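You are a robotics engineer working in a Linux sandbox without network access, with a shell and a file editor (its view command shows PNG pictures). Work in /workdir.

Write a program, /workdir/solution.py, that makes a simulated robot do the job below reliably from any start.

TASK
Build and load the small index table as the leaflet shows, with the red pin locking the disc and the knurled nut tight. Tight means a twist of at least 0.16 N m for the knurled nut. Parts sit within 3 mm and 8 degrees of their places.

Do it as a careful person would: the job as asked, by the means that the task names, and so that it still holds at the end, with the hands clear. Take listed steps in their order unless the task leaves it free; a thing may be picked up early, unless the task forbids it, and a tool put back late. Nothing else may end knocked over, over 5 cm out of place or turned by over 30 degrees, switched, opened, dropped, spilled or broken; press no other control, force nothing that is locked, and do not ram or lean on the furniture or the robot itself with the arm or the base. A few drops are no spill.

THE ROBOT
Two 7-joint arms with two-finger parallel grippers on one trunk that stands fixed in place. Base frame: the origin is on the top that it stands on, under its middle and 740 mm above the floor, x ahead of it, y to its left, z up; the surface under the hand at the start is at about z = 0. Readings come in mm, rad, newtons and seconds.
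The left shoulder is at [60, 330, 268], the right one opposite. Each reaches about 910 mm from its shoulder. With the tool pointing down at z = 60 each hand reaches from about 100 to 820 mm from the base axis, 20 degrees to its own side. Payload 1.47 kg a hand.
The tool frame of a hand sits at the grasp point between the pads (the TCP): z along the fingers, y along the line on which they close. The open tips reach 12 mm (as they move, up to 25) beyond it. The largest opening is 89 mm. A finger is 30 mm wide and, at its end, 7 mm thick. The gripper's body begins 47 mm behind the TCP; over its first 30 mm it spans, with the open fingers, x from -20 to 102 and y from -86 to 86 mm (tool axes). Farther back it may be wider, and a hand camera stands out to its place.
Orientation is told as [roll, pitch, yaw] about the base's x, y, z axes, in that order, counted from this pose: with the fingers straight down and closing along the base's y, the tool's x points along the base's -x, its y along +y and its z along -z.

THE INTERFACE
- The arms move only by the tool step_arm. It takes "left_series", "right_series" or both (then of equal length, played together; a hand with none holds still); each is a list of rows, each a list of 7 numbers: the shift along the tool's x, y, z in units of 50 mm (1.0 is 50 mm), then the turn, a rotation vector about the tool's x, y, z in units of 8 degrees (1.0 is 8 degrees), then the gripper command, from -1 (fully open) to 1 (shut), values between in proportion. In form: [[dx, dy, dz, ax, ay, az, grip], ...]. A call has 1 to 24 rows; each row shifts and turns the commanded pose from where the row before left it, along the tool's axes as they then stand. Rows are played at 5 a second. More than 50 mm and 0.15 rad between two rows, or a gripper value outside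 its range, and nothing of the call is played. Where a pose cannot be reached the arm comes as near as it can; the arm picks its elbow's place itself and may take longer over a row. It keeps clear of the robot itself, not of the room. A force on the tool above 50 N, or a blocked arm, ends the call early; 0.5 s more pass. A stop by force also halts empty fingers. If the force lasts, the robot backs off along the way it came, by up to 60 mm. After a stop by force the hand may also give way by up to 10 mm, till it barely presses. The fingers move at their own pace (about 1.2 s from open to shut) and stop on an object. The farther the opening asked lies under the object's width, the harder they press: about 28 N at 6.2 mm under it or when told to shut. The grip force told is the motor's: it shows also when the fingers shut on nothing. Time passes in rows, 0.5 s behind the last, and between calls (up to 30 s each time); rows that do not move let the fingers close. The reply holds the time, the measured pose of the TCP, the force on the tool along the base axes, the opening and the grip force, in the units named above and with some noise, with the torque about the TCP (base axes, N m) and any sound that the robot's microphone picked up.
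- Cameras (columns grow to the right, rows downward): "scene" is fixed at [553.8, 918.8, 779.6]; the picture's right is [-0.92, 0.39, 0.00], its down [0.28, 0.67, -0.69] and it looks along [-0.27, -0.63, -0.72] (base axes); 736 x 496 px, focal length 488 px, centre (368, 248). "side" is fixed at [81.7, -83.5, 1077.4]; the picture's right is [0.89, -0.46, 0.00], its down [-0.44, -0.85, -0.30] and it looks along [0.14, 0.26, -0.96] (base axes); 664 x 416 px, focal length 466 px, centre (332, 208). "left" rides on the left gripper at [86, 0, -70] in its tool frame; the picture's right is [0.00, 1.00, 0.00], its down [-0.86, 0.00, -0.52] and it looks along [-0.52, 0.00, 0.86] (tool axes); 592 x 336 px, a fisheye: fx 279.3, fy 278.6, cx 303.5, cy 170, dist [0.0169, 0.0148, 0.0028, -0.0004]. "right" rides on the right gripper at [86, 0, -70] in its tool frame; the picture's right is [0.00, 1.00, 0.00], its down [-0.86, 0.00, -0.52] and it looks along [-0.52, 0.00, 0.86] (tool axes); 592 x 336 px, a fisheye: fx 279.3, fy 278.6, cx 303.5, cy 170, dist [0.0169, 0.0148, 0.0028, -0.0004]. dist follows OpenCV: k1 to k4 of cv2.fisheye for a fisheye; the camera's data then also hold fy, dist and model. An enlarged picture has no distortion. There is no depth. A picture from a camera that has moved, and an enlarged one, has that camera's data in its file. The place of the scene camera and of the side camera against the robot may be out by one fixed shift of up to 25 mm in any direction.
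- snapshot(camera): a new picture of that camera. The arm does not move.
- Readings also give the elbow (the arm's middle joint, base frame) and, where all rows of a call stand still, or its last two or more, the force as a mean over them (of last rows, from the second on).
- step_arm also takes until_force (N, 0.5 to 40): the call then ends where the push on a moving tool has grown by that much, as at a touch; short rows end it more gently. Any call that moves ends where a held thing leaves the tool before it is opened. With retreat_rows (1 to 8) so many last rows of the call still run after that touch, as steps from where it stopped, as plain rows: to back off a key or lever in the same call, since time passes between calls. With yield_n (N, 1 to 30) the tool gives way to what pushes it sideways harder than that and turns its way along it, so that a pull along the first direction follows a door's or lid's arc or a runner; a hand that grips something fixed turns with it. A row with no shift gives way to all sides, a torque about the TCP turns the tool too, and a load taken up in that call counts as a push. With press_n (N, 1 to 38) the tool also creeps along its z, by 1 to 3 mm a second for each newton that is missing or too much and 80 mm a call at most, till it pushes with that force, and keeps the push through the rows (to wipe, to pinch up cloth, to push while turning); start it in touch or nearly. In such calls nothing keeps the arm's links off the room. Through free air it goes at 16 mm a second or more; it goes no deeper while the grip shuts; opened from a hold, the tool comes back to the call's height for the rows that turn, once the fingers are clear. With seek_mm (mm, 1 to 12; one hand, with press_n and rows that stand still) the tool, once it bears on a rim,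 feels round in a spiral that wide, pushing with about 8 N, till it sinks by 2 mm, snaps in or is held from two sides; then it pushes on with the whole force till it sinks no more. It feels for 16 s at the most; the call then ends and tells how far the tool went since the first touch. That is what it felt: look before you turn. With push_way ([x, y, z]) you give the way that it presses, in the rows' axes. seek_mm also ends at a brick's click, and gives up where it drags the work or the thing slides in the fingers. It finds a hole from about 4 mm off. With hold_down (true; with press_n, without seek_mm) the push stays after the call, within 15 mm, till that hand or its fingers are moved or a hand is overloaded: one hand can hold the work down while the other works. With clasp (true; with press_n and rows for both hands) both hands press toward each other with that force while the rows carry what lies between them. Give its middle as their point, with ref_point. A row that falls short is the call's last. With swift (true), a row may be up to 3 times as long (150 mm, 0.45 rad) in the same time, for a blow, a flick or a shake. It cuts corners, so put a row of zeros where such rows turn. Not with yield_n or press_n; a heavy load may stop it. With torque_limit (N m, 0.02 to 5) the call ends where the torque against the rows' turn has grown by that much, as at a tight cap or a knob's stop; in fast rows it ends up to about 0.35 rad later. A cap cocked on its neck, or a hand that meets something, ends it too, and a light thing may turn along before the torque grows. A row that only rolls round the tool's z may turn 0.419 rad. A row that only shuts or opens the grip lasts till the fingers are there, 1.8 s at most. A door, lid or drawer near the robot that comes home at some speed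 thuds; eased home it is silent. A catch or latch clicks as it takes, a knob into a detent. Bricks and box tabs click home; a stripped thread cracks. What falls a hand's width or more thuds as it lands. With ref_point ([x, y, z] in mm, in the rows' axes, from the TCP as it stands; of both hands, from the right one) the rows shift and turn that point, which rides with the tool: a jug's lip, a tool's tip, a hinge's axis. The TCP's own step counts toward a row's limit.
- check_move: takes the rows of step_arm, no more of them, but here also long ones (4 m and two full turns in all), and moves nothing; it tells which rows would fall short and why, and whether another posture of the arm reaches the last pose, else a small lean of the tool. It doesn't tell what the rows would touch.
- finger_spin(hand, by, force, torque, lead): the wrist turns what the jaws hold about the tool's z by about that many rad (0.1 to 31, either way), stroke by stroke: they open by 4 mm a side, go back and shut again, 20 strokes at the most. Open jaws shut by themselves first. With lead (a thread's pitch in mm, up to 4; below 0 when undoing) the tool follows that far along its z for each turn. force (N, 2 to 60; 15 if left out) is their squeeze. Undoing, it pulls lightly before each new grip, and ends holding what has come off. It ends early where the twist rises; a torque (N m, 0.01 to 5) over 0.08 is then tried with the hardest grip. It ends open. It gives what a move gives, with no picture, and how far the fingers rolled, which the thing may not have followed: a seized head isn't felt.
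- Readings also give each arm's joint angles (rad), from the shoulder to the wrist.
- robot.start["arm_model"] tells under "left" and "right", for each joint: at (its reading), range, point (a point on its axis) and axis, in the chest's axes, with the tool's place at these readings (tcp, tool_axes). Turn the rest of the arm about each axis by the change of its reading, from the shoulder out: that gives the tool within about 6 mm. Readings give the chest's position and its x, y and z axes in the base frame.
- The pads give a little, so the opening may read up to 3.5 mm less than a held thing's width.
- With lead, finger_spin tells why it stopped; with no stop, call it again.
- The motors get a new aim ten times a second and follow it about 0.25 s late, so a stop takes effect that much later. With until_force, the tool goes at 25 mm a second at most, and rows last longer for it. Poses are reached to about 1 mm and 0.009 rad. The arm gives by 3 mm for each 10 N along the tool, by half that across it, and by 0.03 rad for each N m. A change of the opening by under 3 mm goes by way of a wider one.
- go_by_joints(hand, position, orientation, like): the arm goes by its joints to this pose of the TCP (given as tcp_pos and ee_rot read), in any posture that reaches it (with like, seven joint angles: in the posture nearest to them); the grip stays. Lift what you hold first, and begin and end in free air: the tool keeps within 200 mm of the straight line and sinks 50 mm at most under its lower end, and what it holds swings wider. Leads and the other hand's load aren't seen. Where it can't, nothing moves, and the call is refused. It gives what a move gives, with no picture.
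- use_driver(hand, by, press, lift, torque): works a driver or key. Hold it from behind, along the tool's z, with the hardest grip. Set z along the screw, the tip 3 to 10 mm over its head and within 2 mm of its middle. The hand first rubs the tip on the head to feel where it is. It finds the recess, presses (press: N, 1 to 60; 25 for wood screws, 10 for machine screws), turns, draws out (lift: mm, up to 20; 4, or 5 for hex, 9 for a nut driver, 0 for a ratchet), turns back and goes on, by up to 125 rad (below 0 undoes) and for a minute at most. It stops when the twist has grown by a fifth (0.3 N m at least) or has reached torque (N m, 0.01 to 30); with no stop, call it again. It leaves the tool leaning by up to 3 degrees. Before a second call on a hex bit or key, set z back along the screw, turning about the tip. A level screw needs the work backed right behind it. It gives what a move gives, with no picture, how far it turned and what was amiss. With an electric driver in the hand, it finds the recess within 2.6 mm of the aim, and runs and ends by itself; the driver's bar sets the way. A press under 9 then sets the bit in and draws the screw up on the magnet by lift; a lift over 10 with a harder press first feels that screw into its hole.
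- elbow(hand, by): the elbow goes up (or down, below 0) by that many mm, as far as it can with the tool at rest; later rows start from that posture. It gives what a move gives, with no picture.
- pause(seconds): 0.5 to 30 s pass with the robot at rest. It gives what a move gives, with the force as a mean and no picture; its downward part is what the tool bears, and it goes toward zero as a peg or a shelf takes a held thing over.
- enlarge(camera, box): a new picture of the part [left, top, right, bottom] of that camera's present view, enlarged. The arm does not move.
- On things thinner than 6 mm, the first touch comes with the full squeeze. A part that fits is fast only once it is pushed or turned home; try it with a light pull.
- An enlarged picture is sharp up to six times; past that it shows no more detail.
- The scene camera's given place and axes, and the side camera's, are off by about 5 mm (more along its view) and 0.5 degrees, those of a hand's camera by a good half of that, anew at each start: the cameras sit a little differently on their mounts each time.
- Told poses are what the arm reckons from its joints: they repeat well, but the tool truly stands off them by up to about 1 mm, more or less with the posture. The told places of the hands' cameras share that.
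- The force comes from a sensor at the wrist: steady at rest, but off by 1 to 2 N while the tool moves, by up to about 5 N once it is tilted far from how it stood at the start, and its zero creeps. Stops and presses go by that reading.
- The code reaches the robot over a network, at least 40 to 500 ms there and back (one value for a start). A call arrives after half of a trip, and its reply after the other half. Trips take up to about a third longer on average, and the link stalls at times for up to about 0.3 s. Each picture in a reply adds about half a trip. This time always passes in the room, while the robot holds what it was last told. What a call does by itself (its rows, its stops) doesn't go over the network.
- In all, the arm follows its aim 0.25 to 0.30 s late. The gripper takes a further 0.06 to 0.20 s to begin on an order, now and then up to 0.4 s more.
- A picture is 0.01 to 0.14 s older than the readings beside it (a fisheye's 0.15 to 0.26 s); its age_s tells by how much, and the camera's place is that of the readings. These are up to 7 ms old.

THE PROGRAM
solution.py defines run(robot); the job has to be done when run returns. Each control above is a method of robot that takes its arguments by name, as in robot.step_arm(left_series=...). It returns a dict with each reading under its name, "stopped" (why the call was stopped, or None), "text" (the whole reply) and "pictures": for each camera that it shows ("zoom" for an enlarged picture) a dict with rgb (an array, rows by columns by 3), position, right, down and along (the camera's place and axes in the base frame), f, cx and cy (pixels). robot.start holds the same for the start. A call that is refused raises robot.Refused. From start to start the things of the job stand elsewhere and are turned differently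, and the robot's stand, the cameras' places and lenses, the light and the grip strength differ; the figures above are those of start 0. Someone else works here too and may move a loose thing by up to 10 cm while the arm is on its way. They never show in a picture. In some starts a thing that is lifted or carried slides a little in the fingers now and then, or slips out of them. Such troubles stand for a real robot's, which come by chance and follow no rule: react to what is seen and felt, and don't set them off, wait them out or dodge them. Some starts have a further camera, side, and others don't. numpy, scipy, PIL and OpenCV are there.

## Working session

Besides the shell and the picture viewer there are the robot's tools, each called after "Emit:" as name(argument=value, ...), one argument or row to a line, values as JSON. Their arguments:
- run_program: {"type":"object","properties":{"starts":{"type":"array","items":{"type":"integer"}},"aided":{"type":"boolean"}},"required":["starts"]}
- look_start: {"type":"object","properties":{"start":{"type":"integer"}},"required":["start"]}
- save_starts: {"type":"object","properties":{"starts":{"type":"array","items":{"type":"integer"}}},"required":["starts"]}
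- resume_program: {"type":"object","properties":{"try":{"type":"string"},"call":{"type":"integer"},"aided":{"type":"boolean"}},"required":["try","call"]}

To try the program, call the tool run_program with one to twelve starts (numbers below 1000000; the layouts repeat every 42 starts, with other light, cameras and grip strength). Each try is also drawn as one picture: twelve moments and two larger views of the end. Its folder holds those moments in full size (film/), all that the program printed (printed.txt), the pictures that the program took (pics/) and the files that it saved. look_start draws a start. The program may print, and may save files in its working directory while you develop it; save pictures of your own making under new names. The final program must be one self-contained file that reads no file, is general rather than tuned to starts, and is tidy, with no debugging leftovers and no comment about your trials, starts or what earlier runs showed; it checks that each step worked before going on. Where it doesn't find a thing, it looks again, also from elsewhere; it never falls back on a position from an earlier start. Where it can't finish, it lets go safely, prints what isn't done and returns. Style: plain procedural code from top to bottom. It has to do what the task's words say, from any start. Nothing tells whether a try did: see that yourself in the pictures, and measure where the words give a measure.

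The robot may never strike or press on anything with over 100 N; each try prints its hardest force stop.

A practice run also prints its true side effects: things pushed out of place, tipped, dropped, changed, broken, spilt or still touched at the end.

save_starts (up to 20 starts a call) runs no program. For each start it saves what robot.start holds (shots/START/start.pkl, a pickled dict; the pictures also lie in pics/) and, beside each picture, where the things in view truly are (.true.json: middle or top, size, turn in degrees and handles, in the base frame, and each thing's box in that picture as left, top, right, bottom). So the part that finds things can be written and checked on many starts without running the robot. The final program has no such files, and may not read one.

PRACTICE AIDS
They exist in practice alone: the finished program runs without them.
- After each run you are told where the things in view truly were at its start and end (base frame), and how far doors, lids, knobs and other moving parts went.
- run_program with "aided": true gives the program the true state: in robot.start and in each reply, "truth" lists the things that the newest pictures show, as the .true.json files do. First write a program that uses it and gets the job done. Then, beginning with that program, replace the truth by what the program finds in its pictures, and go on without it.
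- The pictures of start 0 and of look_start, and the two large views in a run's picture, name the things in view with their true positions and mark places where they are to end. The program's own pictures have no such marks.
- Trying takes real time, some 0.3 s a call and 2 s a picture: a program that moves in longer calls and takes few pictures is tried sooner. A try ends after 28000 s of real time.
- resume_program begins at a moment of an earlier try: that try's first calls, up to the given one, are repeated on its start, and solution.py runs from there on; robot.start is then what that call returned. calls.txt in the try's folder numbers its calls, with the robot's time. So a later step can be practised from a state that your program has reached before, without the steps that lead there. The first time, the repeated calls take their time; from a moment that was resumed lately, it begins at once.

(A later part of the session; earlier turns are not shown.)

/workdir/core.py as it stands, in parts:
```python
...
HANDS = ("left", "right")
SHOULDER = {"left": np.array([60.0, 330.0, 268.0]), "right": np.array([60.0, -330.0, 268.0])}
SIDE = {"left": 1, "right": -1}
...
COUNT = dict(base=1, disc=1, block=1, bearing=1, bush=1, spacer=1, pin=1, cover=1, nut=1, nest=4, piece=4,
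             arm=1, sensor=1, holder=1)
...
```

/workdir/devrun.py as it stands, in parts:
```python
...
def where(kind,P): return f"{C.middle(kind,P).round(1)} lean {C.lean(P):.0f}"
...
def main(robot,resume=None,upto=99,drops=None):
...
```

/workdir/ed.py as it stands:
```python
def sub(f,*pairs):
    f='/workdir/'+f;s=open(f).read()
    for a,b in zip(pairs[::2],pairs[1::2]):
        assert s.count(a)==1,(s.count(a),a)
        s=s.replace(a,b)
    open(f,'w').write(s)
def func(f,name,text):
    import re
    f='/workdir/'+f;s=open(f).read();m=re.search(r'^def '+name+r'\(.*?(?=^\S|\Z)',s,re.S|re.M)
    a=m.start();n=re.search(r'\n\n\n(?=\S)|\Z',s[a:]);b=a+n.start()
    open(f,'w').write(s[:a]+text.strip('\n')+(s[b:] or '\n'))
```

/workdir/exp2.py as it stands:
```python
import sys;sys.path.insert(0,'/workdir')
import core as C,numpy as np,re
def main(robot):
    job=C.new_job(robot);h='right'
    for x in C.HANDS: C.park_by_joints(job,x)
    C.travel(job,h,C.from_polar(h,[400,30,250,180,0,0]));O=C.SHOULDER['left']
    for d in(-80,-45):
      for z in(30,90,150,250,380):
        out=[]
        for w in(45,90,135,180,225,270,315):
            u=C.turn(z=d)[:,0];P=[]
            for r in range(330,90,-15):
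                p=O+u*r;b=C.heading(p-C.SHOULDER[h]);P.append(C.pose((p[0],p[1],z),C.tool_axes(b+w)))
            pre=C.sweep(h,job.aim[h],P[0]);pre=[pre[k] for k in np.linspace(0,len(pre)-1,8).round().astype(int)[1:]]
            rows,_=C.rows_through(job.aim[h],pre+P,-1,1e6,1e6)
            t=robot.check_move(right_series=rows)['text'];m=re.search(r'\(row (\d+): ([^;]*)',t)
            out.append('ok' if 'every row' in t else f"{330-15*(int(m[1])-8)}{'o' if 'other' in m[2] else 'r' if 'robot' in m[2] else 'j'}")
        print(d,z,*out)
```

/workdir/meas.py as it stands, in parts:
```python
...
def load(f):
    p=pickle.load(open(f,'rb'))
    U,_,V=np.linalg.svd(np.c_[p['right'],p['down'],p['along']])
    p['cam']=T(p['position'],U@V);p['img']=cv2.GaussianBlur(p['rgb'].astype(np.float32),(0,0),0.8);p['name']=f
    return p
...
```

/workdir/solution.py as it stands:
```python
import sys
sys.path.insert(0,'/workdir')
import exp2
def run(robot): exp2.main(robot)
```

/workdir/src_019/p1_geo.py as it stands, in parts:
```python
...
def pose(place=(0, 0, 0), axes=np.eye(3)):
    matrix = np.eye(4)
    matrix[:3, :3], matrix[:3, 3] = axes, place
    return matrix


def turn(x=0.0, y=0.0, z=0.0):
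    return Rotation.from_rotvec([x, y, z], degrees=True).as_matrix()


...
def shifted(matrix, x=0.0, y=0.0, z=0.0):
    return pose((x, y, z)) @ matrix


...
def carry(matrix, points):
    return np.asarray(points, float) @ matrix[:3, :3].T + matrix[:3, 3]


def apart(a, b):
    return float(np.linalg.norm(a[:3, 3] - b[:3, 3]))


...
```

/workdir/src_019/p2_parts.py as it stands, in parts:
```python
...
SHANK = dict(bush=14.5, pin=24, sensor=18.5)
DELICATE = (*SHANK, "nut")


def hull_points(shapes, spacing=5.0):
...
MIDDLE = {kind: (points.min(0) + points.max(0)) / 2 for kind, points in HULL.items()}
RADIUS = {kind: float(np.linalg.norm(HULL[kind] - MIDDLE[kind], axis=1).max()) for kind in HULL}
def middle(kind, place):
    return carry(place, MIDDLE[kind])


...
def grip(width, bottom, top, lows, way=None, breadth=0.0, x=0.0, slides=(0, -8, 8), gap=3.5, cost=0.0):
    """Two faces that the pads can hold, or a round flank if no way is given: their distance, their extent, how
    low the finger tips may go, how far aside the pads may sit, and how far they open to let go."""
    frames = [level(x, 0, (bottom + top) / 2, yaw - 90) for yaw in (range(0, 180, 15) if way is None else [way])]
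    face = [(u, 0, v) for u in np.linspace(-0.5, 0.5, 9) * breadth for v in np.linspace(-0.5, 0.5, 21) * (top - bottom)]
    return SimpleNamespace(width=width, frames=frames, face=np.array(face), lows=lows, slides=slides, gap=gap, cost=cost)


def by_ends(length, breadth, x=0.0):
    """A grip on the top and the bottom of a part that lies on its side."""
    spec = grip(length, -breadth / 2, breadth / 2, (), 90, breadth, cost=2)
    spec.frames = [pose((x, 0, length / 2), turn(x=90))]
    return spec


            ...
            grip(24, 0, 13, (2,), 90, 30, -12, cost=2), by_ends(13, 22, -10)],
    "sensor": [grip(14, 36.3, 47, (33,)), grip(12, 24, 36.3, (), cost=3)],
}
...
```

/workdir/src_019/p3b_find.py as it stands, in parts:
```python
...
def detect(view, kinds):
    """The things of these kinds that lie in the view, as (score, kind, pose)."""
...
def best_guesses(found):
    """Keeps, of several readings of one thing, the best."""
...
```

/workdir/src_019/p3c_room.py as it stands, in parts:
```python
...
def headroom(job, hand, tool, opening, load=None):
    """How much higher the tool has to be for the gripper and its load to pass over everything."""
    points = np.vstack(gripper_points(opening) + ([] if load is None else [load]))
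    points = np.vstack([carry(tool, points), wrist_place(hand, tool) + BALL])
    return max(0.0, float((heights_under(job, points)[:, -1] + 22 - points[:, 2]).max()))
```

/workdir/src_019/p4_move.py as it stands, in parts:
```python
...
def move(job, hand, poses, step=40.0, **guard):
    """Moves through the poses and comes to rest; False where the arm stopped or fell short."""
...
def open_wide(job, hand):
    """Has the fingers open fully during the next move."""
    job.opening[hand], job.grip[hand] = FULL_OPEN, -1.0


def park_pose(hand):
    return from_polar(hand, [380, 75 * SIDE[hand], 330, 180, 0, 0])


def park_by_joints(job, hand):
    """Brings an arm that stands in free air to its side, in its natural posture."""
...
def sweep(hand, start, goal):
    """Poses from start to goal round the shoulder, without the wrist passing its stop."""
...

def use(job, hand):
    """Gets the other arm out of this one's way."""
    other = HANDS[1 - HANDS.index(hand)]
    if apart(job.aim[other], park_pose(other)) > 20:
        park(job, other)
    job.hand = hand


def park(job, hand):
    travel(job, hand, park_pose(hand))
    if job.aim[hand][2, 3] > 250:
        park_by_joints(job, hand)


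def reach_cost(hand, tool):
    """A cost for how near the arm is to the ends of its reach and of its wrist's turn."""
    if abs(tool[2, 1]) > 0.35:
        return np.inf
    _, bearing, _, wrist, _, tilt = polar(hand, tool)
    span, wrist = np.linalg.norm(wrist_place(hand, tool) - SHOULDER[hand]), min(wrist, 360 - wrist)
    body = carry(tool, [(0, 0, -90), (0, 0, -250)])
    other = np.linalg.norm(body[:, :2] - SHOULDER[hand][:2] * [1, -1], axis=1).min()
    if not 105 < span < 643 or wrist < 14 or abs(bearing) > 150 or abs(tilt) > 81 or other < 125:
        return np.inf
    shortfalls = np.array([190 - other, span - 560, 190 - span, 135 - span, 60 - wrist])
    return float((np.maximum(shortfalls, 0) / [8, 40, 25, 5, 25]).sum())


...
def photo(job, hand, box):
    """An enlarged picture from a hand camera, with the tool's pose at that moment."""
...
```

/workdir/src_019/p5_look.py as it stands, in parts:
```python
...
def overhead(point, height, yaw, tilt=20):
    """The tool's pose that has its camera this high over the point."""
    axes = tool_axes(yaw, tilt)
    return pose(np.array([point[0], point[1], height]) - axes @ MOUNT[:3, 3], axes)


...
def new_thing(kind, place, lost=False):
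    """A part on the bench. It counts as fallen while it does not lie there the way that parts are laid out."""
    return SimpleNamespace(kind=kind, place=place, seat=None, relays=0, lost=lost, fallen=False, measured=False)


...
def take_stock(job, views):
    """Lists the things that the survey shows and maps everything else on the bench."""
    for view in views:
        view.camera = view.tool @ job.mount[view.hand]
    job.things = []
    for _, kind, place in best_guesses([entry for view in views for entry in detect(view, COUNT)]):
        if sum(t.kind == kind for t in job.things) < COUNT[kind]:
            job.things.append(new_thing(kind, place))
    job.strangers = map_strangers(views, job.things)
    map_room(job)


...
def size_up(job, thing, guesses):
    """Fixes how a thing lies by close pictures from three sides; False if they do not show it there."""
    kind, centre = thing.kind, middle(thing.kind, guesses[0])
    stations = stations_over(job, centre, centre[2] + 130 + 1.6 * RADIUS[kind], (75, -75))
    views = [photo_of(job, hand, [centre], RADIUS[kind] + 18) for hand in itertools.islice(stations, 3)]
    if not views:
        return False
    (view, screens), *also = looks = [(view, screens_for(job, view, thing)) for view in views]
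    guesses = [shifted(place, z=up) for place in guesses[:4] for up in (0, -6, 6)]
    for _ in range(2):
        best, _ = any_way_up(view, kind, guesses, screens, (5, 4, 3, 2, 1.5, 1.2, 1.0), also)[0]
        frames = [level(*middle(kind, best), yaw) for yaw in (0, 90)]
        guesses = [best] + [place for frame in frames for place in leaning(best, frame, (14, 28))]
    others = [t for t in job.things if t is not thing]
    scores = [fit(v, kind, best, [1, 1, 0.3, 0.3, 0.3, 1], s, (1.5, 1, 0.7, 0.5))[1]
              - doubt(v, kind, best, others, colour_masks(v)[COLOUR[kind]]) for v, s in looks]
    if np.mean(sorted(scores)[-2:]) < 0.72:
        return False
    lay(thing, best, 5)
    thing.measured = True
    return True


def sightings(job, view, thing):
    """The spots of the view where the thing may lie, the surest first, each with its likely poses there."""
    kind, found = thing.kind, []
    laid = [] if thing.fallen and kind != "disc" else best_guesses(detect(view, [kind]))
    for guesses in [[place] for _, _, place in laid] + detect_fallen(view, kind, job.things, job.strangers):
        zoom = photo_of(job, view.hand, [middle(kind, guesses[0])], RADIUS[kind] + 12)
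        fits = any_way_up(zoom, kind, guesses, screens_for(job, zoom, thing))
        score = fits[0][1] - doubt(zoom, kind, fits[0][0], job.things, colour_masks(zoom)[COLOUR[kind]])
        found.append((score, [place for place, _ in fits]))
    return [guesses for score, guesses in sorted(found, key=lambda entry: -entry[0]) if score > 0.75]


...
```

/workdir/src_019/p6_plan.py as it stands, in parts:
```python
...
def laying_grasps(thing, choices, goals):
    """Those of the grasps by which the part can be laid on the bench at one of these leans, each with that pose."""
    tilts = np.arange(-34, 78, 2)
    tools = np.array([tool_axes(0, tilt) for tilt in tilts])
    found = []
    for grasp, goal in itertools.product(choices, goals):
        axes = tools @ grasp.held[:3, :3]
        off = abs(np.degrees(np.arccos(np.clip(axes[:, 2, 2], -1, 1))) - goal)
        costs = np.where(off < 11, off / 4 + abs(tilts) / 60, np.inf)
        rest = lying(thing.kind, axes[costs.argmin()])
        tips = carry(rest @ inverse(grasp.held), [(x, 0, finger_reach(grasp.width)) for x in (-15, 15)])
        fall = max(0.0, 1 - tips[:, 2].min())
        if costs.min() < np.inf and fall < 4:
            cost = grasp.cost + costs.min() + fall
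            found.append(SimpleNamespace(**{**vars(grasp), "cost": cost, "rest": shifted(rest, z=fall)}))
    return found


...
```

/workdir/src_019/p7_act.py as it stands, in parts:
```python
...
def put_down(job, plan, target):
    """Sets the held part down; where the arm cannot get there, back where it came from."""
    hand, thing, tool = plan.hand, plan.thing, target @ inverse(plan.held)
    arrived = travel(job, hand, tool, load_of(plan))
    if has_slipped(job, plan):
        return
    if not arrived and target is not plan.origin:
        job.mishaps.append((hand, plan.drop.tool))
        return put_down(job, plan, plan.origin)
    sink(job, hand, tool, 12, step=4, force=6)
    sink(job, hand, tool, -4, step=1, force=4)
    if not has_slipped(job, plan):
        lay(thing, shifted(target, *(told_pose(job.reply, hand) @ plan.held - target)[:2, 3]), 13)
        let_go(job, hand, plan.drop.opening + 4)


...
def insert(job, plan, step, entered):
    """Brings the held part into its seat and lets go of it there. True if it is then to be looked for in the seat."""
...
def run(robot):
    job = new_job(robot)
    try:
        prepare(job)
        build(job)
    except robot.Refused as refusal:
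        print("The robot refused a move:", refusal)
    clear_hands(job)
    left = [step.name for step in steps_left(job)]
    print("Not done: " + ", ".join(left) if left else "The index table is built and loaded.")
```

```bash
cd /workdir; cat ed.py t3.py dr.sh lg.sh viz.py; ls runs/019_start8/*survey*; grep -n "stock" runs/019_start8/log.txt | cut -c1-600; ls pics/room*
```

```text
def sub(f,*pairs):
    f='/workdir/'+f;s=open(f).read()
    for a,b in zip(pairs[::2],pairs[1::2]):
        assert s.count(a)==1,(s.count(a),a)
        s=s.replace(a,b)
    open(f,'w').write(s)
def func(f,name,text):
    import re
    f='/workdir/'+f;s=open(f).read();m=re.search(r'^def '+name+r'\(.*?(?=^\S|\Z)',s,re.S|re.M)
    a=m.start();n=re.search(r'\n\n\n(?=\S)|\Z',s[a:]);b=a+n.start()
    open(f,'w').write(s[:a]+text.strip('\n')+(s[b:] or '\n'))
from viz import *
import core,time,sys
np.set_printoptions(precision=1,suppress=True,linewidth=200)
core.reachable=lambda *a,**k:True
for k in map(int,sys.argv[1:]):
    T,st=pickle.load(open(f'pics/room{k}.pkl','rb'));T0=time.time()
    job=SimpleNamespace(things=[new_thing(t.kind,t.place) for t in T],strangers=st,fitted={},mishaps=[],hand='left')
    b=[t for t in job.things if t.kind=='base'][0];b.seat=np.eye(4);job.fitted['base']=b;out=f'{k}:'
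    for s in STEPS:
        t=[t for t in job.things if t.kind==s.kind and t.seat is None][0];seat=seat_of(job,s)
        for n in range(4):
            t0=time.time();p=choose_plan(job,t,s)
            if p is None: out+=f' {s.name} NONE;'
            elif p.relay or p.price>7: out+=f" {s.kind} {'relay '*bool(p.relay)}${p.price:.0f} {time.time()-t0:.0f}s;"
            if p: job.hand=p.hand
            if p and p.relay: lay(t,p.target,13);t.relays+=1
            else: break
        t.place=seat;t.seat=s.seat;job.fitted[s.name]=t
    print(out,'time',round(time.time()-T0),flush=True)
#!/bin/bash
# dr.sh RUN : digest of the troubles
for d in /workdir/runs/$1*; do echo "# $(basename $d)"; awk '/== /{if($4!=k){k=$4;on=0};h=$0} /INJ|slipped|FAIL|NONE|SHORT|REFUSED|Error/{on=1} on&&/INJ|slipped|FAIL|NONE|SHORT|REFUSED|Error|Fitted|size_up|plan |is_seated/{print} /END/{print}' $d/log.txt | grep -v -e 'FAIL insert' -e 'slipped' | sed -E -e 's/^\[([0-9]+) [0-9]+s\]/\1/' -e 's/ +/ /g' -e 's/\[ /[/g' -e 's/\.([] ])/\1/g' -e 's/ held=\[[^]]*\]//' -e 's/ c=[0-9.]+//g' -e 's/relay=False //' -e 's/=True//' -e 's/PRINT //' -e 's/INJECTED drop/DROP/' -e 's/ base \[.*//' -e 's/(pick|drop) \[[-0-9]+ [-0-9]+ [-0-9]+ ([-0-9]+)\]/\2/g' -e 's/(find_closely|is_seated) (v[0-9]+) [a-z]+ ([0-9.]+) \[.*\] \[.*/\1 \2 \3/' -e 's/ to \[.*\] lean/ to lean/'| awk -v a=${A:-0} '$1>=a' | head -${N:-40}; done
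#!/bin/bash
# lg.sh run [from-step] : short log
f=$(ls -d /workdir/runs/$1*|head -1)/log.txt
awk -v s="${2:--1}" -v e="${3:-99}" '/== /{k=$4} (k==""&&s<0)||(k!=""&&k>=s&&k<=e)' $f | grep -v -e 'check:' -e '^left_' -e '^right_' -e 'stop: stopped in row.*as much as' | sed -e "s/'push_way.*\]}//" -e 's/stopped in row [0-9]* ([a-z]* hand)//' -e 's/; the commanded pose is now the measured one//' -e 's/  */ /g' -e 's/\[ /[/g' -e 's/ \]/]/g' | cut -c1-${W:-170}
from col import *
def draw(v,kind,P,screens=(),zoom=None,size=300):
    im=np.clip(v.image,0,255).astype(np.uint8);_,u,_=shown_edges(v,kind,P,screens);s=1;o=np.zeros(2)
    if zoom:
        c=project(v,middle(kind,P)[None])[0];h=int(zoom*RADIUS[kind]*v.focal/apart(v.camera,P));o=c.round()-h
        im=cv2.getRectSubPix(im,(2*h+1,2*h+1),tuple(float(x) for x in c.round()))
    s=size/im.shape[0];im=cv2.resize(im,(size,size),interpolation=cv2.INTER_CUBIC if s>1 else cv2.INTER_AREA)
    for p in (u-o+.5)*s-.5: cv2.circle(im,tuple(int(round(x*16)) for x in np.clip(p,-1e4,1e4)),14,(255,0,255),-1,cv2.LINE_AA,4)
    return im
def sheet(ims,out,cols=5):
    ims=list(ims)
    while len(ims)%cols: ims.append(ims[0]*0)
    cv2.imwrite(out,np.vstack([np.hstack(ims[i:i+cols]) for i in range(0,len(ims),cols)])[...,::-1])

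def loadv(run,n,k=1):
    d=pickle.load(open(glob.glob(f'/workdir/runs/{run}*')[0]+f'/v{n:03d}_{k}.pkl','rb'));v=SimpleNamespace(**d);v.image=v.image.astype(np.float32);return v
runs/019_start8/survey23.pkl
runs/019_start8/survey64.pkl
1:[23 41s] stock nest(545,-390) disc(406,246) nest(359,-153) bearing(481,386) spacer(430,71) cover(588,403) block(223,246) arm(165,-298) piece(461,-117) bush(157,182) piece(257,181) nest(103,-67) nut(266,306) base(307,10) nest(344,-329) piece(256,-215) piece(359,-257) sensor(177,-171) holder(452,-284) pin(469,-162) MISSING []
4:[64 139s] stock nest(543,-389) nest(356,-152) disc(403,246) arm(161,-301) block(219,245) piece(458,-115) bearing(478,386) cover(586,403) spacer(427,71) bush(153,182) piece(253,180) nest(95,-66) nut(263,305) piece(252,-216) base(304,9) sensor(172,-172) holder(450,-285) pin(467,-162) nest(250,-523) piece(69,276) MISSING []
pics/room0.pkl
pics/room1.pkl
pics/room10.pkl
pics/room12.pkl
pics/room15.pkl
pics/room17.pkl
pics/room3.pkl
pics/room4.pkl
pics/room5.pkl
pics/room7.pkl
pics/room9.pkl
pics/rooms.png
```

```bash
cd /workdir; cat col.py; cat > t11.py <<'E'
from viz import *
import sys
V=pickle.load(open(sys.argv[1],'rb'))
for v in V: v.image=v.image.astype(np.float32)
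F=[e for v in V for e in detect(v,COUNT)]
print([(round(s,2),k,P[:2,3].round().astype(int).tolist()) for s,k,P in F if k in('base','disc')])
print([(round(s,2),k,P[:2,3].round().astype(int).tolist()) for s,k,P in best_guesses(F)])
print([(round(s,2),k,P[:2,3].round().astype(int).tolist()) for s,k,P in F if np.hypot(P[0,3]-344,P[1,3]+329)<20 or np.hypot(P[0,3]-359,P[1,3]+257)<20])
E
OMP_NUM_THREADS=1 python3 t11.py runs/019_start8/survey64.pkl
```

```text
import pickle,json,glob
from core import *
NM={'index table base':'base','thrust bearing':'bearing','spindle spacer':'spacer','lock block':'block','lock bush':'bush','index disc':'disc','hub cover':'cover','nest block':'nest','test piece':'piece','sensor arm':'arm','lock pin':'pin'}
def truth(k):
    T={}
    for f in glob.glob(f'/workdir/shots/{k}/pics/*.true.json'):
        for t in json.load(open(f))['things']: T[tuple(t['centre'])]=(NM.get(t['name'],t['name']),level(*t['centre'][:2],0,t['yaw']))
    return list(T.values())
def survey_of(k):
    V=pickle.load(open(sorted(glob.glob(f'/workdir/runs/01[12]_start{k}/survey.pkl'))[0],'rb'))
    for v in V: v.image=v.image.astype(np.float32)
    return V
KS=(0,1,3,4,5,7,9,10,12,15,17)
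if __name__=='__main__':
  np.set_printoptions(precision=2,suppress=True,linewidth=200)
  C={};S={}
  for k in KS:
    V=survey_of(k);tb=[]
    for v in V:
        px=v.image[::4,::4].reshape(-1,3);g=(px[:,1]-px[:,0])/(px[:,1]+5);t=np.median(px[(g>.2)&(px[:,1]>px[:,2])],0);tb.append(t)
        for kind,P in truth(k):
            if not in_frame(v,project(v,P[None,:3,3]),40)[0]: continue
            P2,s=fit(v,kind,P,[5,5,.01,.01,.01,2],spans=(6,5,4,3,2,1.5,1,1));S.setdefault(kind,[]).append((s,apart(P,P2)))
            c=sample(v.image,project(v,carry(P2,[LOOKS[kind][2]])))[0];C.setdefault(kind,[]).append(c/t*[.62,1,.76])
    tb=np.array(tb);print(k,tb[:8].mean(0).round(),tb[8:].mean(0).round(),(tb[:,0]/tb[:,1]).std().round(3),tb[:,1].min(),tb[:,1].max())
  for kind in C:
    c=np.array(C[kind]);s=np.array(S[kind]);f=np.c_[c[:,1],c[:,0]/c[:,1],c[:,2]/c[:,1]]
    print(kind,len(c),'g,r/g,b/g',*np.percentile(f,[4,50,96],axis=0).T,'supp',np.percentile(s[:,0],[4,25,50,96]),'d',np.percentile(s[:,1],[50,96]))
[(np.float64(0.52), 'base', [289, -316]), (np.float64(0.7), 'base', [305, 8]), (np.float64(0.97), 'disc', [403, 246]), (np.float64(0.83), 'base', [304, 9]), (np.float64(0.92), 'disc', [403, 246])]
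[(np.float64(1.0), 'nest', [543, -389]), (np.float64(1.0), 'nest', [356, -152]), (np.float64(0.97), 'disc', [403, 246]), (np.float64(0.96), 'arm', [161, -301]), (np.float64(0.94), 'block', [219, 245]), (np.float64(0.93), 'bearing', [478, 386]), (np.float64(0.93), 'cover', [586, 403]), (np.float64(0.92), 'spacer', [427, 71]), (np.float64(0.92), 'piece', [458, -115]), (np.float64(0.88), 'bush', [153, 182]), (np.float64(0.87), 'piece', [253, 180]), (np.float64(0.85), 'nest', [95, -66]), (np.float64(0.85), 'piece', [252, -216]), (np.float64(0.84), 'nut', [263, 305]), (np.float64(0.83), 'base', [304, 9]), (np.float64(0.75), 'sensor', [172, -172]), (np.float64(0.73), 'holder', [450, -285]), (np.float64(0.65), 'pin', [467, -162]), (np.float64(0.63), 'sensor', [355, -458]), (np.float64(0.6), 'holder', [426, -471]), (np.float64(0.59), 'nest', [250, -523]), (np.float64(0.52), 'base', [289, -316]), (np.float64(0.5), 'holder', [329, -522])]
[(np.float64(0.8), 'nest', [340, -328]), (np.float64(0.8), 'nest', [340, -328]), (np.float64(0.77), 'block', [356, -257]), (np.float64(0.8), 'nest', [340, -329]), (np.float64(0.85), 'piece', [356, -258]), (np.float64(0.72), 'block', [356, -257]), (np.float64(0.8), 'nest', [340, -329]), (np.float64(0.81), 'piece', [356, -258])]
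```

```bash
cd /workdir; cat > /tmp/e.py <<'E'
import sys;sys.path.insert(0,'/workdir')
from ed import *
func('src/p3b_find.py','best_guesses','''
def best_guesses(found, spare=0):
    """Keeps, of several readings of one thing, the best, and of each kind as many as there are and some to spare."""
    kept = []
    for score, kind, place in sorted(found, key=lambda entry: (entry[1] not in ("base", "disc"), -entry[0])):
        here = middle(kind, place)[:2]
        clear = all(np.linalg.norm(here - middle(k, p)[:2]) > 0.55 * (RADIUS[kind] + RADIUS[k]) for _, k, p in kept)
        if clear and sum(k == kind for _, k, _ in kept) < COUNT[kind] + spare:
            kept.append((score, kind, place))
    return sorted(kept, key=lambda entry: -entry[0])
''')
sub('src/p5_look.py','''    job.things = []
    for _, kind, place in best_guesses([entry for view in views for entry in detect(view, COUNT)]):
        if sum(t.kind == kind for t in job.things) < COUNT[kind]:
            job.things.append(new_thing(kind, place))
''','''    found = best_guesses([entry for view in views for entry in detect(view, COUNT)])
    job.things = [new_thing(kind, place) for _, kind, place in found]
''','best_guesses(detect(view, [kind]))','best_guesses(detect(view, [kind]), 2)',
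'''        use(job, hand)
        open_wide(job, hand)
        for y in stations:
            travel(job, hand, overhead((340 - abs(shift) / 2, y + shift), 500, -90 * SIDE[hand]))
            for left in (112, 275):
                yield photo(job, hand, (left, 0, left + 220, 220))
''','''        for y, left in itertools.product(stations, (112, 275)):
            station = overhead((340 - abs(shift) / 2, y + shift), 500, -90 * SIDE[hand])
            if job.hand != hand or apart(job.aim[hand], station) > 40:
                use(job, hand)
                open_wide(job, hand)
                travel(job, hand, station)
            yield photo(job, hand, (left, 0, left + 220, 220))
''','''    guesses = [shifted(place, z=up) for place in guesses[:4] for up in (0, -6, 6)]
''','''    guesses = guesses[:4] + [guesses[0] @ pose(2 * MIDDLE[kind] * [0, 1, 1], turn(x=180))]
    guesses = [shifted(place, z=up) for place in guesses for up in (0, -6, 6)]
''','< 0.72:','< 0.79:')
func('src/p4_move.py','travel','''
def from_other_arm(hand, points):
    """The level way from the other arm's column to each of the points."""
    return np.asarray(points)[..., :2] - SHOULDER[hand][:2] * [1, -1]


def travel(job, hand, goal, load=None):
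    """Goes to the goal, or to as far above it as is safe, passing over whatever stands in the way."""
    poses = sweep(hand, job.aim[hand], goal)
    floor = np.array([p[2, 3] + headroom(job, hand, p, job.opening[hand], load) for p in poses])
    index = np.arange(len(poses))
    heights = (ndimage.maximum_filter1d(floor, 3) - 25 * abs(index[:, None] - index)).max(1)
    path = [shifted(p, z=min(h, 450) - p[2, 3]) for p, h in zip([*poses, goal], [*heights, floor[-1]])]
    if move(job, hand, path, 40 if load is None else 30):
        return True
    away = from_other_arm(hand, job.aim[hand][:3, 3])
    if np.linalg.norm(away) < 280:
        move(job, hand, [shifted(job.aim[hand], *60 * away / np.linalg.norm(away))], 10, until_force=10)
    return False
''')
func('src/p4_move.py','use','''
def is_parked(job, hand):
    return apart(job.aim[hand], park_pose(hand)) < 60


def use(job, hand):
    """Gets the other arm out of this one's way."""
    other = HANDS[1 - HANDS.index(hand)]
    if not is_parked(job, other) and not park(job, other):
        raise RuntimeError(f"the {other} arm cannot get out of the way")
    job.hand = hand
''')
func('src/p4_move.py','park','''
def park(job, hand):
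    for _ in range(3):
        if not travel(job, hand, park_pose(hand)):
            move(job, hand, [shifted(job.aim[hand], z=max(0, 270 - job.aim[hand][2, 3]))], 10, until_force=10)
        if job.aim[hand][2, 3] > 250:
            park_by_joints(job, hand)
        if is_parked(job, hand):
            return True
    return False
''')
sub('src/p4_move.py','''    body = carry(tool, [(0, 0, -90), (0, 0, -250)])
    other = np.linalg.norm(body[:, :2] - SHOULDER[hand][:2] * [1, -1], axis=1).min()
''','''    other = np.linalg.norm(from_other_arm(hand, carry(tool, [(0, 0, -90), (0, 0, -250)])), axis=1).min()
''','other < 125','other < 225','[190 - other,','[290 - other,','[8, 40, 25, 5, 25]','[12, 40, 25, 5, 25]')
sub('src/p6_plan.py','tilts = np.arange(-34, 78, 2)','tilts = np.arange(-38, 78, 2)',
'costs = np.where(off < 11, off / 4 + abs(tilts) / 60, np.inf)','costs = np.where(off < RIGHTS_ITSELF.get(thing.kind, 25), off / 4 + abs(tilts) / 60, np.inf)')
sub('src/p2_parts.py','DELICATE = (*SHANK, "nut")\n','DELICATE = (*SHANK, "nut")\nRIGHTS_ITSELF = dict(bush=11, pin=11, sensor=11, nut=17, arm=17)\n',
'grip(12, 24, 36.3, (), cost=3)],','grip(12, 24, 36.3, (), cost=3), by_ends(48.5, 9)],')
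sub('src/p7_act.py','[:2, 3]), 13)','[:2, 3]), 28)','except robot.Refused as refusal:\n        print("The robot refused a move:", refusal)','except (robot.Refused, RuntimeError) as trouble:\n        print("Stopped early:", trouble)')
E
python3 /tmp/e.py; sed -i 's/lay(t,p.target,13)/lay(t,p.target,28)/' t3.py; python3 build.py; cat build.py; (OMP_NUM_THREADS=1 python3 t3.py 0 1 3 4 5 7 > /tmp/a.txt &  OMP_NUM_THREADS=1 python3 t3.py 9 10 12 15 17 > /tmp/b.txt; wait); cat /tmp/a.txt /tmp/b.txt
```

```text
import glob
open('/workdir/core.py','w').write(''.join(open(f).read() for f in sorted(glob.glob('/workdir/src/p*.py'))))
0: bush $10 1s; nest $11 0s; nest $15 0s; time 4
1: pin relay $6 1s; nut relay $6 0s; nest $10 1s; time 7
3: pin relay $3 1s; nest $11 0s; time 6
4: nest $9 0s; time 3
5: bush $8 2s; pin relay $2 1s; nest $11 1s; nest $11 1s; arm $9 0s; time 8
7: bush $10 1s; pin relay $10 0s; nut relay $6 0s; nest relay $6 1s; time 6
9: block $8 0s; pin relay $10 0s; nest $9 0s; piece $9 0s; time 4
10: nest $10 0s; time 4
12: block $13 0s; nest $7 0s; nest relay $2 1s; nest $12 1s; time 8
15: cover $8 0s; nut relay $4 0s; nest relay $5 1s; nest relay $5 0s; time 6Traceback (most recent call last):
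  File "/workdir/t3.py", line 10, in <module>
    t=[t for t in job.things if t.kind==s.kind and t.seat is None][0];seat=seat_of(job,s)
      ~~~~~~~~~~~~~~~~~~~~~~~~~~~~~~~~~~~~~~~~~~~~~~~~~~~~~~~~~~~~^^^
IndexError: list index out of range
```

```bash
cd /workdir; python3 - <<'E'
import pickle,collections
T,st=pickle.load(open('pics/room17.pkl','rb'));print(collections.Counter(t.kind for t in T))
E
cp core.py solution.py
```

```text
Counter({'nest': 4, 'piece': 4, 'base': 1, 'disc': 1, 'block': 1, 'bush': 1, 'spacer': 1, 'pin': 1, 'cover': 1, 'nut': 1, 'arm': 1, 'sensor': 1, 'holder': 1})
```

Emit:
run_program(
  starts=[13,14,17],
)

```text
start 13: the program ran to its end; ended at 1286 s after 583 calls; force stops 0; side effects: none; picture: runs/022_start13/film.png
truly, at the start (base frame, mm): index table base middle [361.0, -12.0, 66.0], turned 11.0 degrees; thrust bearing middle [445.0, 340.0, 7.0], turned -45.0 degrees; spindle spacer middle [122.0, -27.0, 8.0], turned -94.0 degrees; lock block middle [321.0, 391.0, 10.0], turned -146.0 degrees; lock bush middle [220.0, 327.0, 11.0], turned 106.0 degrees; index disc middle [380.0, 207.0, 11.0], turned -92.0 degrees; hub cover middle [63.0, 123.0, 5.0], turned -84.0 degrees; nest block middle [61.0, -227.0, 7.0], turned -156.0 degrees; test piece middle [475.0, -370.0, 11.0], turned 31.0 degrees; nest block middle [185.0, 40.0, 7.0], turned -16.0 degrees; test piece middle [262.0, -293.0, 11.0], turned -28.0 degrees; nest block middle [361.0, -153.0, 7.0], turned -88.0 degrees; test piece middle [411.0, -165.0, 11.0], turned 120.0 degrees; nest block middle [99.0, -90.0, 7.0], turned -27.0 degrees; test piece middle [382.0, -224.0, 11.0], turned 162.0 degrees; sensor arm middle [348.0, -371.0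, 13.0], turned -148.0 degrees
truly, at the end (base frame, mm): index table base middle [361.0, -12.0, 66.0], turned 11.0 degrees; thrust bearing middle [341.0, -16.0, 22.0], turned 117.0 degrees; spindle spacer middle [342.0, -15.0, 37.0], turned 96.0 degrees; lock block middle [400.0, -55.0, 25.0], turned 11.0 degrees; lock bush middle [400.0, -55.0, 32.0], turned -40.0 degrees; index disc middle [342.0, -15.0, 56.0], turned -170.0 degrees; hub cover middle [342.0, -15.0, 72.0], turned -74.0 degrees; nest block middle [352.0, -70.0, 59.0], turned -170.0 degrees; test piece middle [352.0, -70.0, 71.0], turned -170.0 degrees; nest block middle [333.0, 40.0, 60.0], turned 10.0 degrees; test piece middle [286.0, -26.0, 71.0], turned -80.0 degrees; nest block middle [398.0, -6.0, 59.0], turned -80.0 degrees; test piece middle [398.0, -7.0, 71.0], turned 100.0 degrees; nest block middle [286.0, -26.0, 60.0], turned -80.0 degrees; test piece middle [333.0, 40.0, 71.0], turned -170.0 degrees; sensor arm middle [424.0, 0.0, 117.0], turned 11.0 degrees
Fitted: lock block
The bearing slipped out of the fingers.
Fitted: thrust bearing
Fitted: lock bush
Fitted: spindle spacer
Fitted: index disc
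Fitted: red pin
Fitted: hub cover
Fitted: knurled nut
Fitted: nest block 1
Fitted: nest block 2
Fitted: nest block 3
Fitted: nest block 4
Fitted: test piece 1
Fitted: test piece 2
Fitted: test piece 3
Fitted: test piece 4
Fitted: sensor arm
Fitted: sensor
The index table is built and loaded.

start 14: the program ran to its end; ended at 1596 s after 738 calls; force stops 0; side effects: none; picture: runs/022_start14/film.png
truly, at the start (base frame, mm): index table base middle [305.0, -95.0, 66.0], turned -90.0 degrees; thrust bearing middle [203.0, 66.0, 7.0], turned -104.0 degrees; spindle spacer middle [219.0, 285.0, 8.0], turned -121.0 degrees; lock block middle [348.0, 286.0, 10.0], turned -42.0 degrees; lock bush middle [455.0, 295.0, 11.0], turned 19.0 degrees; index disc middle [370.0, 141.0, 11.0], turned 167.0 degrees; hub cover middle [133.0, 242.0, 5.0], turned -63.0 degrees; nest block middle [364.0, -268.0, 7.0], turned 68.0 degrees; test piece middle [440.0, -286.0, 11.0], turned 124.0 degrees; nest block middle [176.0, -151.0, 7.0], turned 58.0 degrees; test piece middle [352.0, -470.0, 11.0], turned -84.0 degrees; nest block middle [159.0, -372.0, 7.0], turned 105.0 degrees; test piece middle [536.0, -263.0, 11.0], turned 111.0 degrees; nest block middle [596.0, -382.0, 7.0], turned 128.0 degrees; test piece middle [214.0, -413.0, 11.0], turned 76.0 degrees; sensor arm middle [78.0, -127.0, 13.0], turned -89.0 degrees
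truly, at the end (base frame, mm): index table base middle [305.0, -95.0, 66.0], turned -90.0 degrees; thrust bearing middle [305.0, -74.0, 22.0], turned 165.0 degrees; spindle spacer middle [305.0, -75.0, 37.0], turned -173.0 degrees; lock block middle [256.0, -125.0, 25.0], turned 0.0 degrees; lock bush middle [256.0, -125.0, 32.0], turned 21.0 degrees; index disc middle [305.0, -75.0, 56.0], turned -178.0 degrees; hub cover middle [305.0, -75.0, 72.0], turned -139.0 degrees; nest block middle [361.0, -73.0, 60.0], turned 91.0 degrees; test piece middle [306.0, -130.0, 71.0], turned -179.0 degrees; nest block middle [306.0, -130.0, 59.0], turned -178.0 degrees; test piece middle [249.0, -76.0, 71.0], turned -89.0 degrees; nest block middle [303.0, -18.0, 60.0], turned -178.0 degrees; test piece middle [361.0, -72.0, 71.0], turned -89.0 degrees; nest block middle [249.0, -76.0, 59.0], turned -89.0 degrees; test piece middle [303.0, -18.0, 71.0], turned -177.0 degrees; sensor arm middle [305.0, -159.0, 117.0], turned -90.0 degrees
Fitted: lock block
Fitted: thrust bearing
Fitted: lock bush
Fitted: spindle spacer
The disc slipped out of the fingers.
Fitted: index disc
Fitted: red pin
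Fitted: hub cover
Fitted: knurled nut
Fitted: nest block 1
Fitted: nest block 2
Fitted: nest block 3
The nest slipped out of the fingers.
Fitted: nest block 4
Fitted: test piece 1
Fitted: test piece 2
The piece slipped out of the fingers.
Fitted: test piece 3
Fitted: test piece 4
Fitted: sensor arm
Fitted: sensor
The index table is built and loaded.

start 17: the program ran to its end; ended at 1309 s after 609 calls; force stops 0; side effects: none; picture: runs/022_start17/film.png
truly, at the start (base frame, mm): index table base middle [340.0, -144.0, 66.0], turned -93.0 degrees; thrust bearing middle [461.0, -229.0, 7.0], turned 176.0 degrees; spindle spacer middle [325.0, 344.0, 8.0], turned -27.0 degrees; lock block middle [421.0, 280.0, 10.0], turned -70.0 degrees; lock bush middle [175.0, 174.0, 11.0], turned 24.0 degrees; index disc middle [332.0, 90.0, 11.0], turned -96.0 degrees; hub cover middle [207.0, 358.0, 5.0], turned -14.0 degrees; nest block middle [149.0, -280.0, 7.0], turned 5.0 degrees; test piece middle [372.0, -294.0, 11.0], turned -122.0 degrees; nest block middle [571.0, -462.0, 7.0], turned -22.0 degrees; test piece middle [314.0, -531.0, 11.0], turned 119.0 degrees; nest block middle [230.0, -330.0, 7.0], turned -82.0 degrees; test piece middle [142.0, -131.0, 11.0], turned -85.0 degrees; nest block middle [376.0, -474.0, 7.0], turned -115.0 degrees; test piece middle [483.0, -298.0, 11.0], turned -84.0 degrees; sensor arm middle [585.0, -376.0, 13.0], turned 48.0 degrees
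truly, at the end (base frame, mm): index table base middle [340.0, -144.0, 66.0], turned -93.0 degrees; thrust bearing middle [341.0, -124.0, 22.0], turned 16.0 degrees; spindle spacer middle [341.0, -124.0, 37.0], turned -115.0 degrees; lock block middle [289.0, -171.0, 25.0], turned -92.0 degrees; lock bush middle [289.0, -171.0, 32.0], turned -73.0 degrees; index disc middle [341.0, -124.0, 56.0], turned -94.0 degrees; hub cover middle [341.0, -124.0, 72.0], turned -62.0 degrees; nest block middle [397.0, -128.0, 60.0], turned -94.0 degrees; test piece middle [338.0, -180.0, 71.0], turned -4.0 degrees; nest block middle [286.0, -121.0, 60.0], turned -94.0 degrees; test piece middle [285.0, -121.0, 71.0], turned -93.0 degrees; nest block middle [337.0, -180.0, 59.0], turned -4.0 degrees; test piece middle [345.0, -68.0, 71.0], turned 177.0 degrees; nest block middle [345.0, -69.0, 60.0], turned -4.0 degrees; test piece middle [398.0, -128.0, 71.0], turned 86.0 degrees; sensor arm middle [337.0, -208.0, 117.0], turned -93.0 degrees
Fitted: lock block
The bearing slipped out of the fingers.
Fitted: thrust bearing
The bush slipped out of the fingers.
Fitted: lock bush
Fitted: spindle spacer
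Fitted: index disc
Fitted: red pin
Fitted: hub cover
Fitted: knurled nut
Fitted: nest block 1
Fitted: nest block 2
Fitted: nest block 3
Fitted: nest block 4
Fitted: test piece 1
Fitted: test piece 2
Fitted: test piece 3
Fitted: test piece 4
Fitted: sensor arm
Fitted: sensor
The index table is built and loaded.
```

View /workdir/runs/022_start14/film.png

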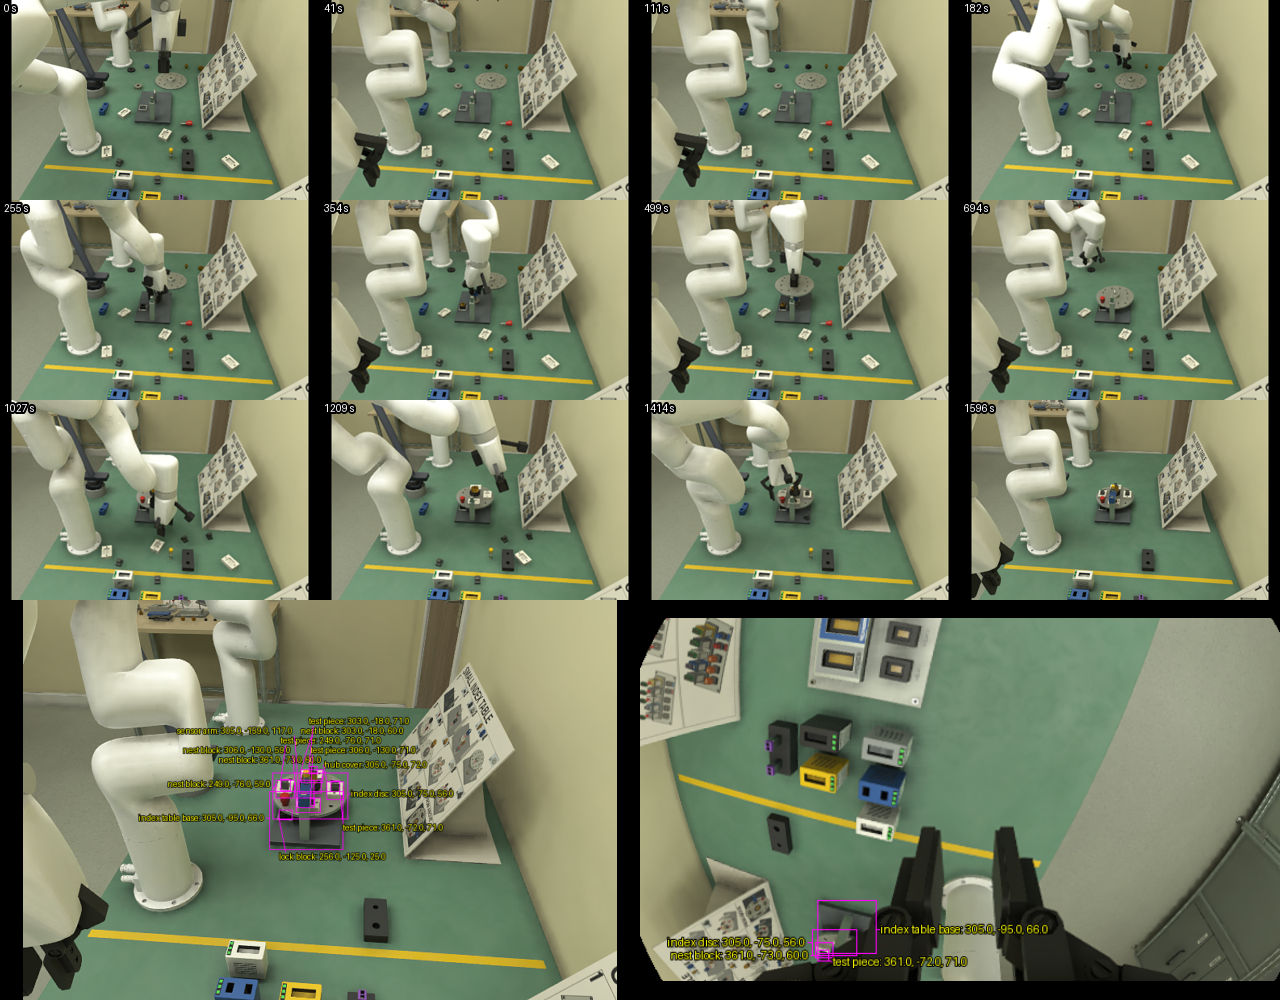

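```bash
cd /workdir; ls runs/022_start14 runs/022_start14/film | head -50; head -5 runs/022_start14/calls.txt; grep -n "finger_spin" runs/022_start1*/calls.txt | cut -c1-200; cp -r src src_022; cp solution.py sol_022.py
```

```text
runs/022_start14:
calls.txt
film
film.png
pics
printed.txt
solution.py

runs/022_start14/film:
00_0s.png
01_41s.png
02_111s.png
03_182s.png
04_255s.png
05_354s.png
06_499s.png
07_694s.png
08_1027s.png
09_1209s.png
10_1414s.png
11_1596s.png
1 3.8 s go_by_joints
2 7.7 s go_by_joints
3 12.4 s step_arm
4 12.7 s enlarge
5 13.1 s enlarge
runs/022_start13/calls.txt:298:298 716.6 s finger_spin
runs/022_start13/calls.txt:299:299 780.4 s finger_spin
runs/022_start13/calls.txt:300:300 806.6 s finger_spin
runs/022_start14/calls.txt:401:401 860.5 s finger_spin
runs/022_start14/calls.txt:402:402 924.8 s finger_spin
runs/022_start14/calls.txt:403:403 950.3 s finger_spin
runs/022_start17/calls.txt:336:336 761.4 s finger_spin
runs/022_start17/calls.txt:337:337 825.3 s finger_spin
runs/022_start17/calls.txt:338:338 850.0 s finger_spin
```

```bash
cd /workdir; cat > sol_dev.py <<'E'
import sys
sys.path.insert(0,'/workdir')
import devrun
def run(robot): devrun.main(robot)
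E
cp sol_dev.py solution.py
```

```text
(no output)
```

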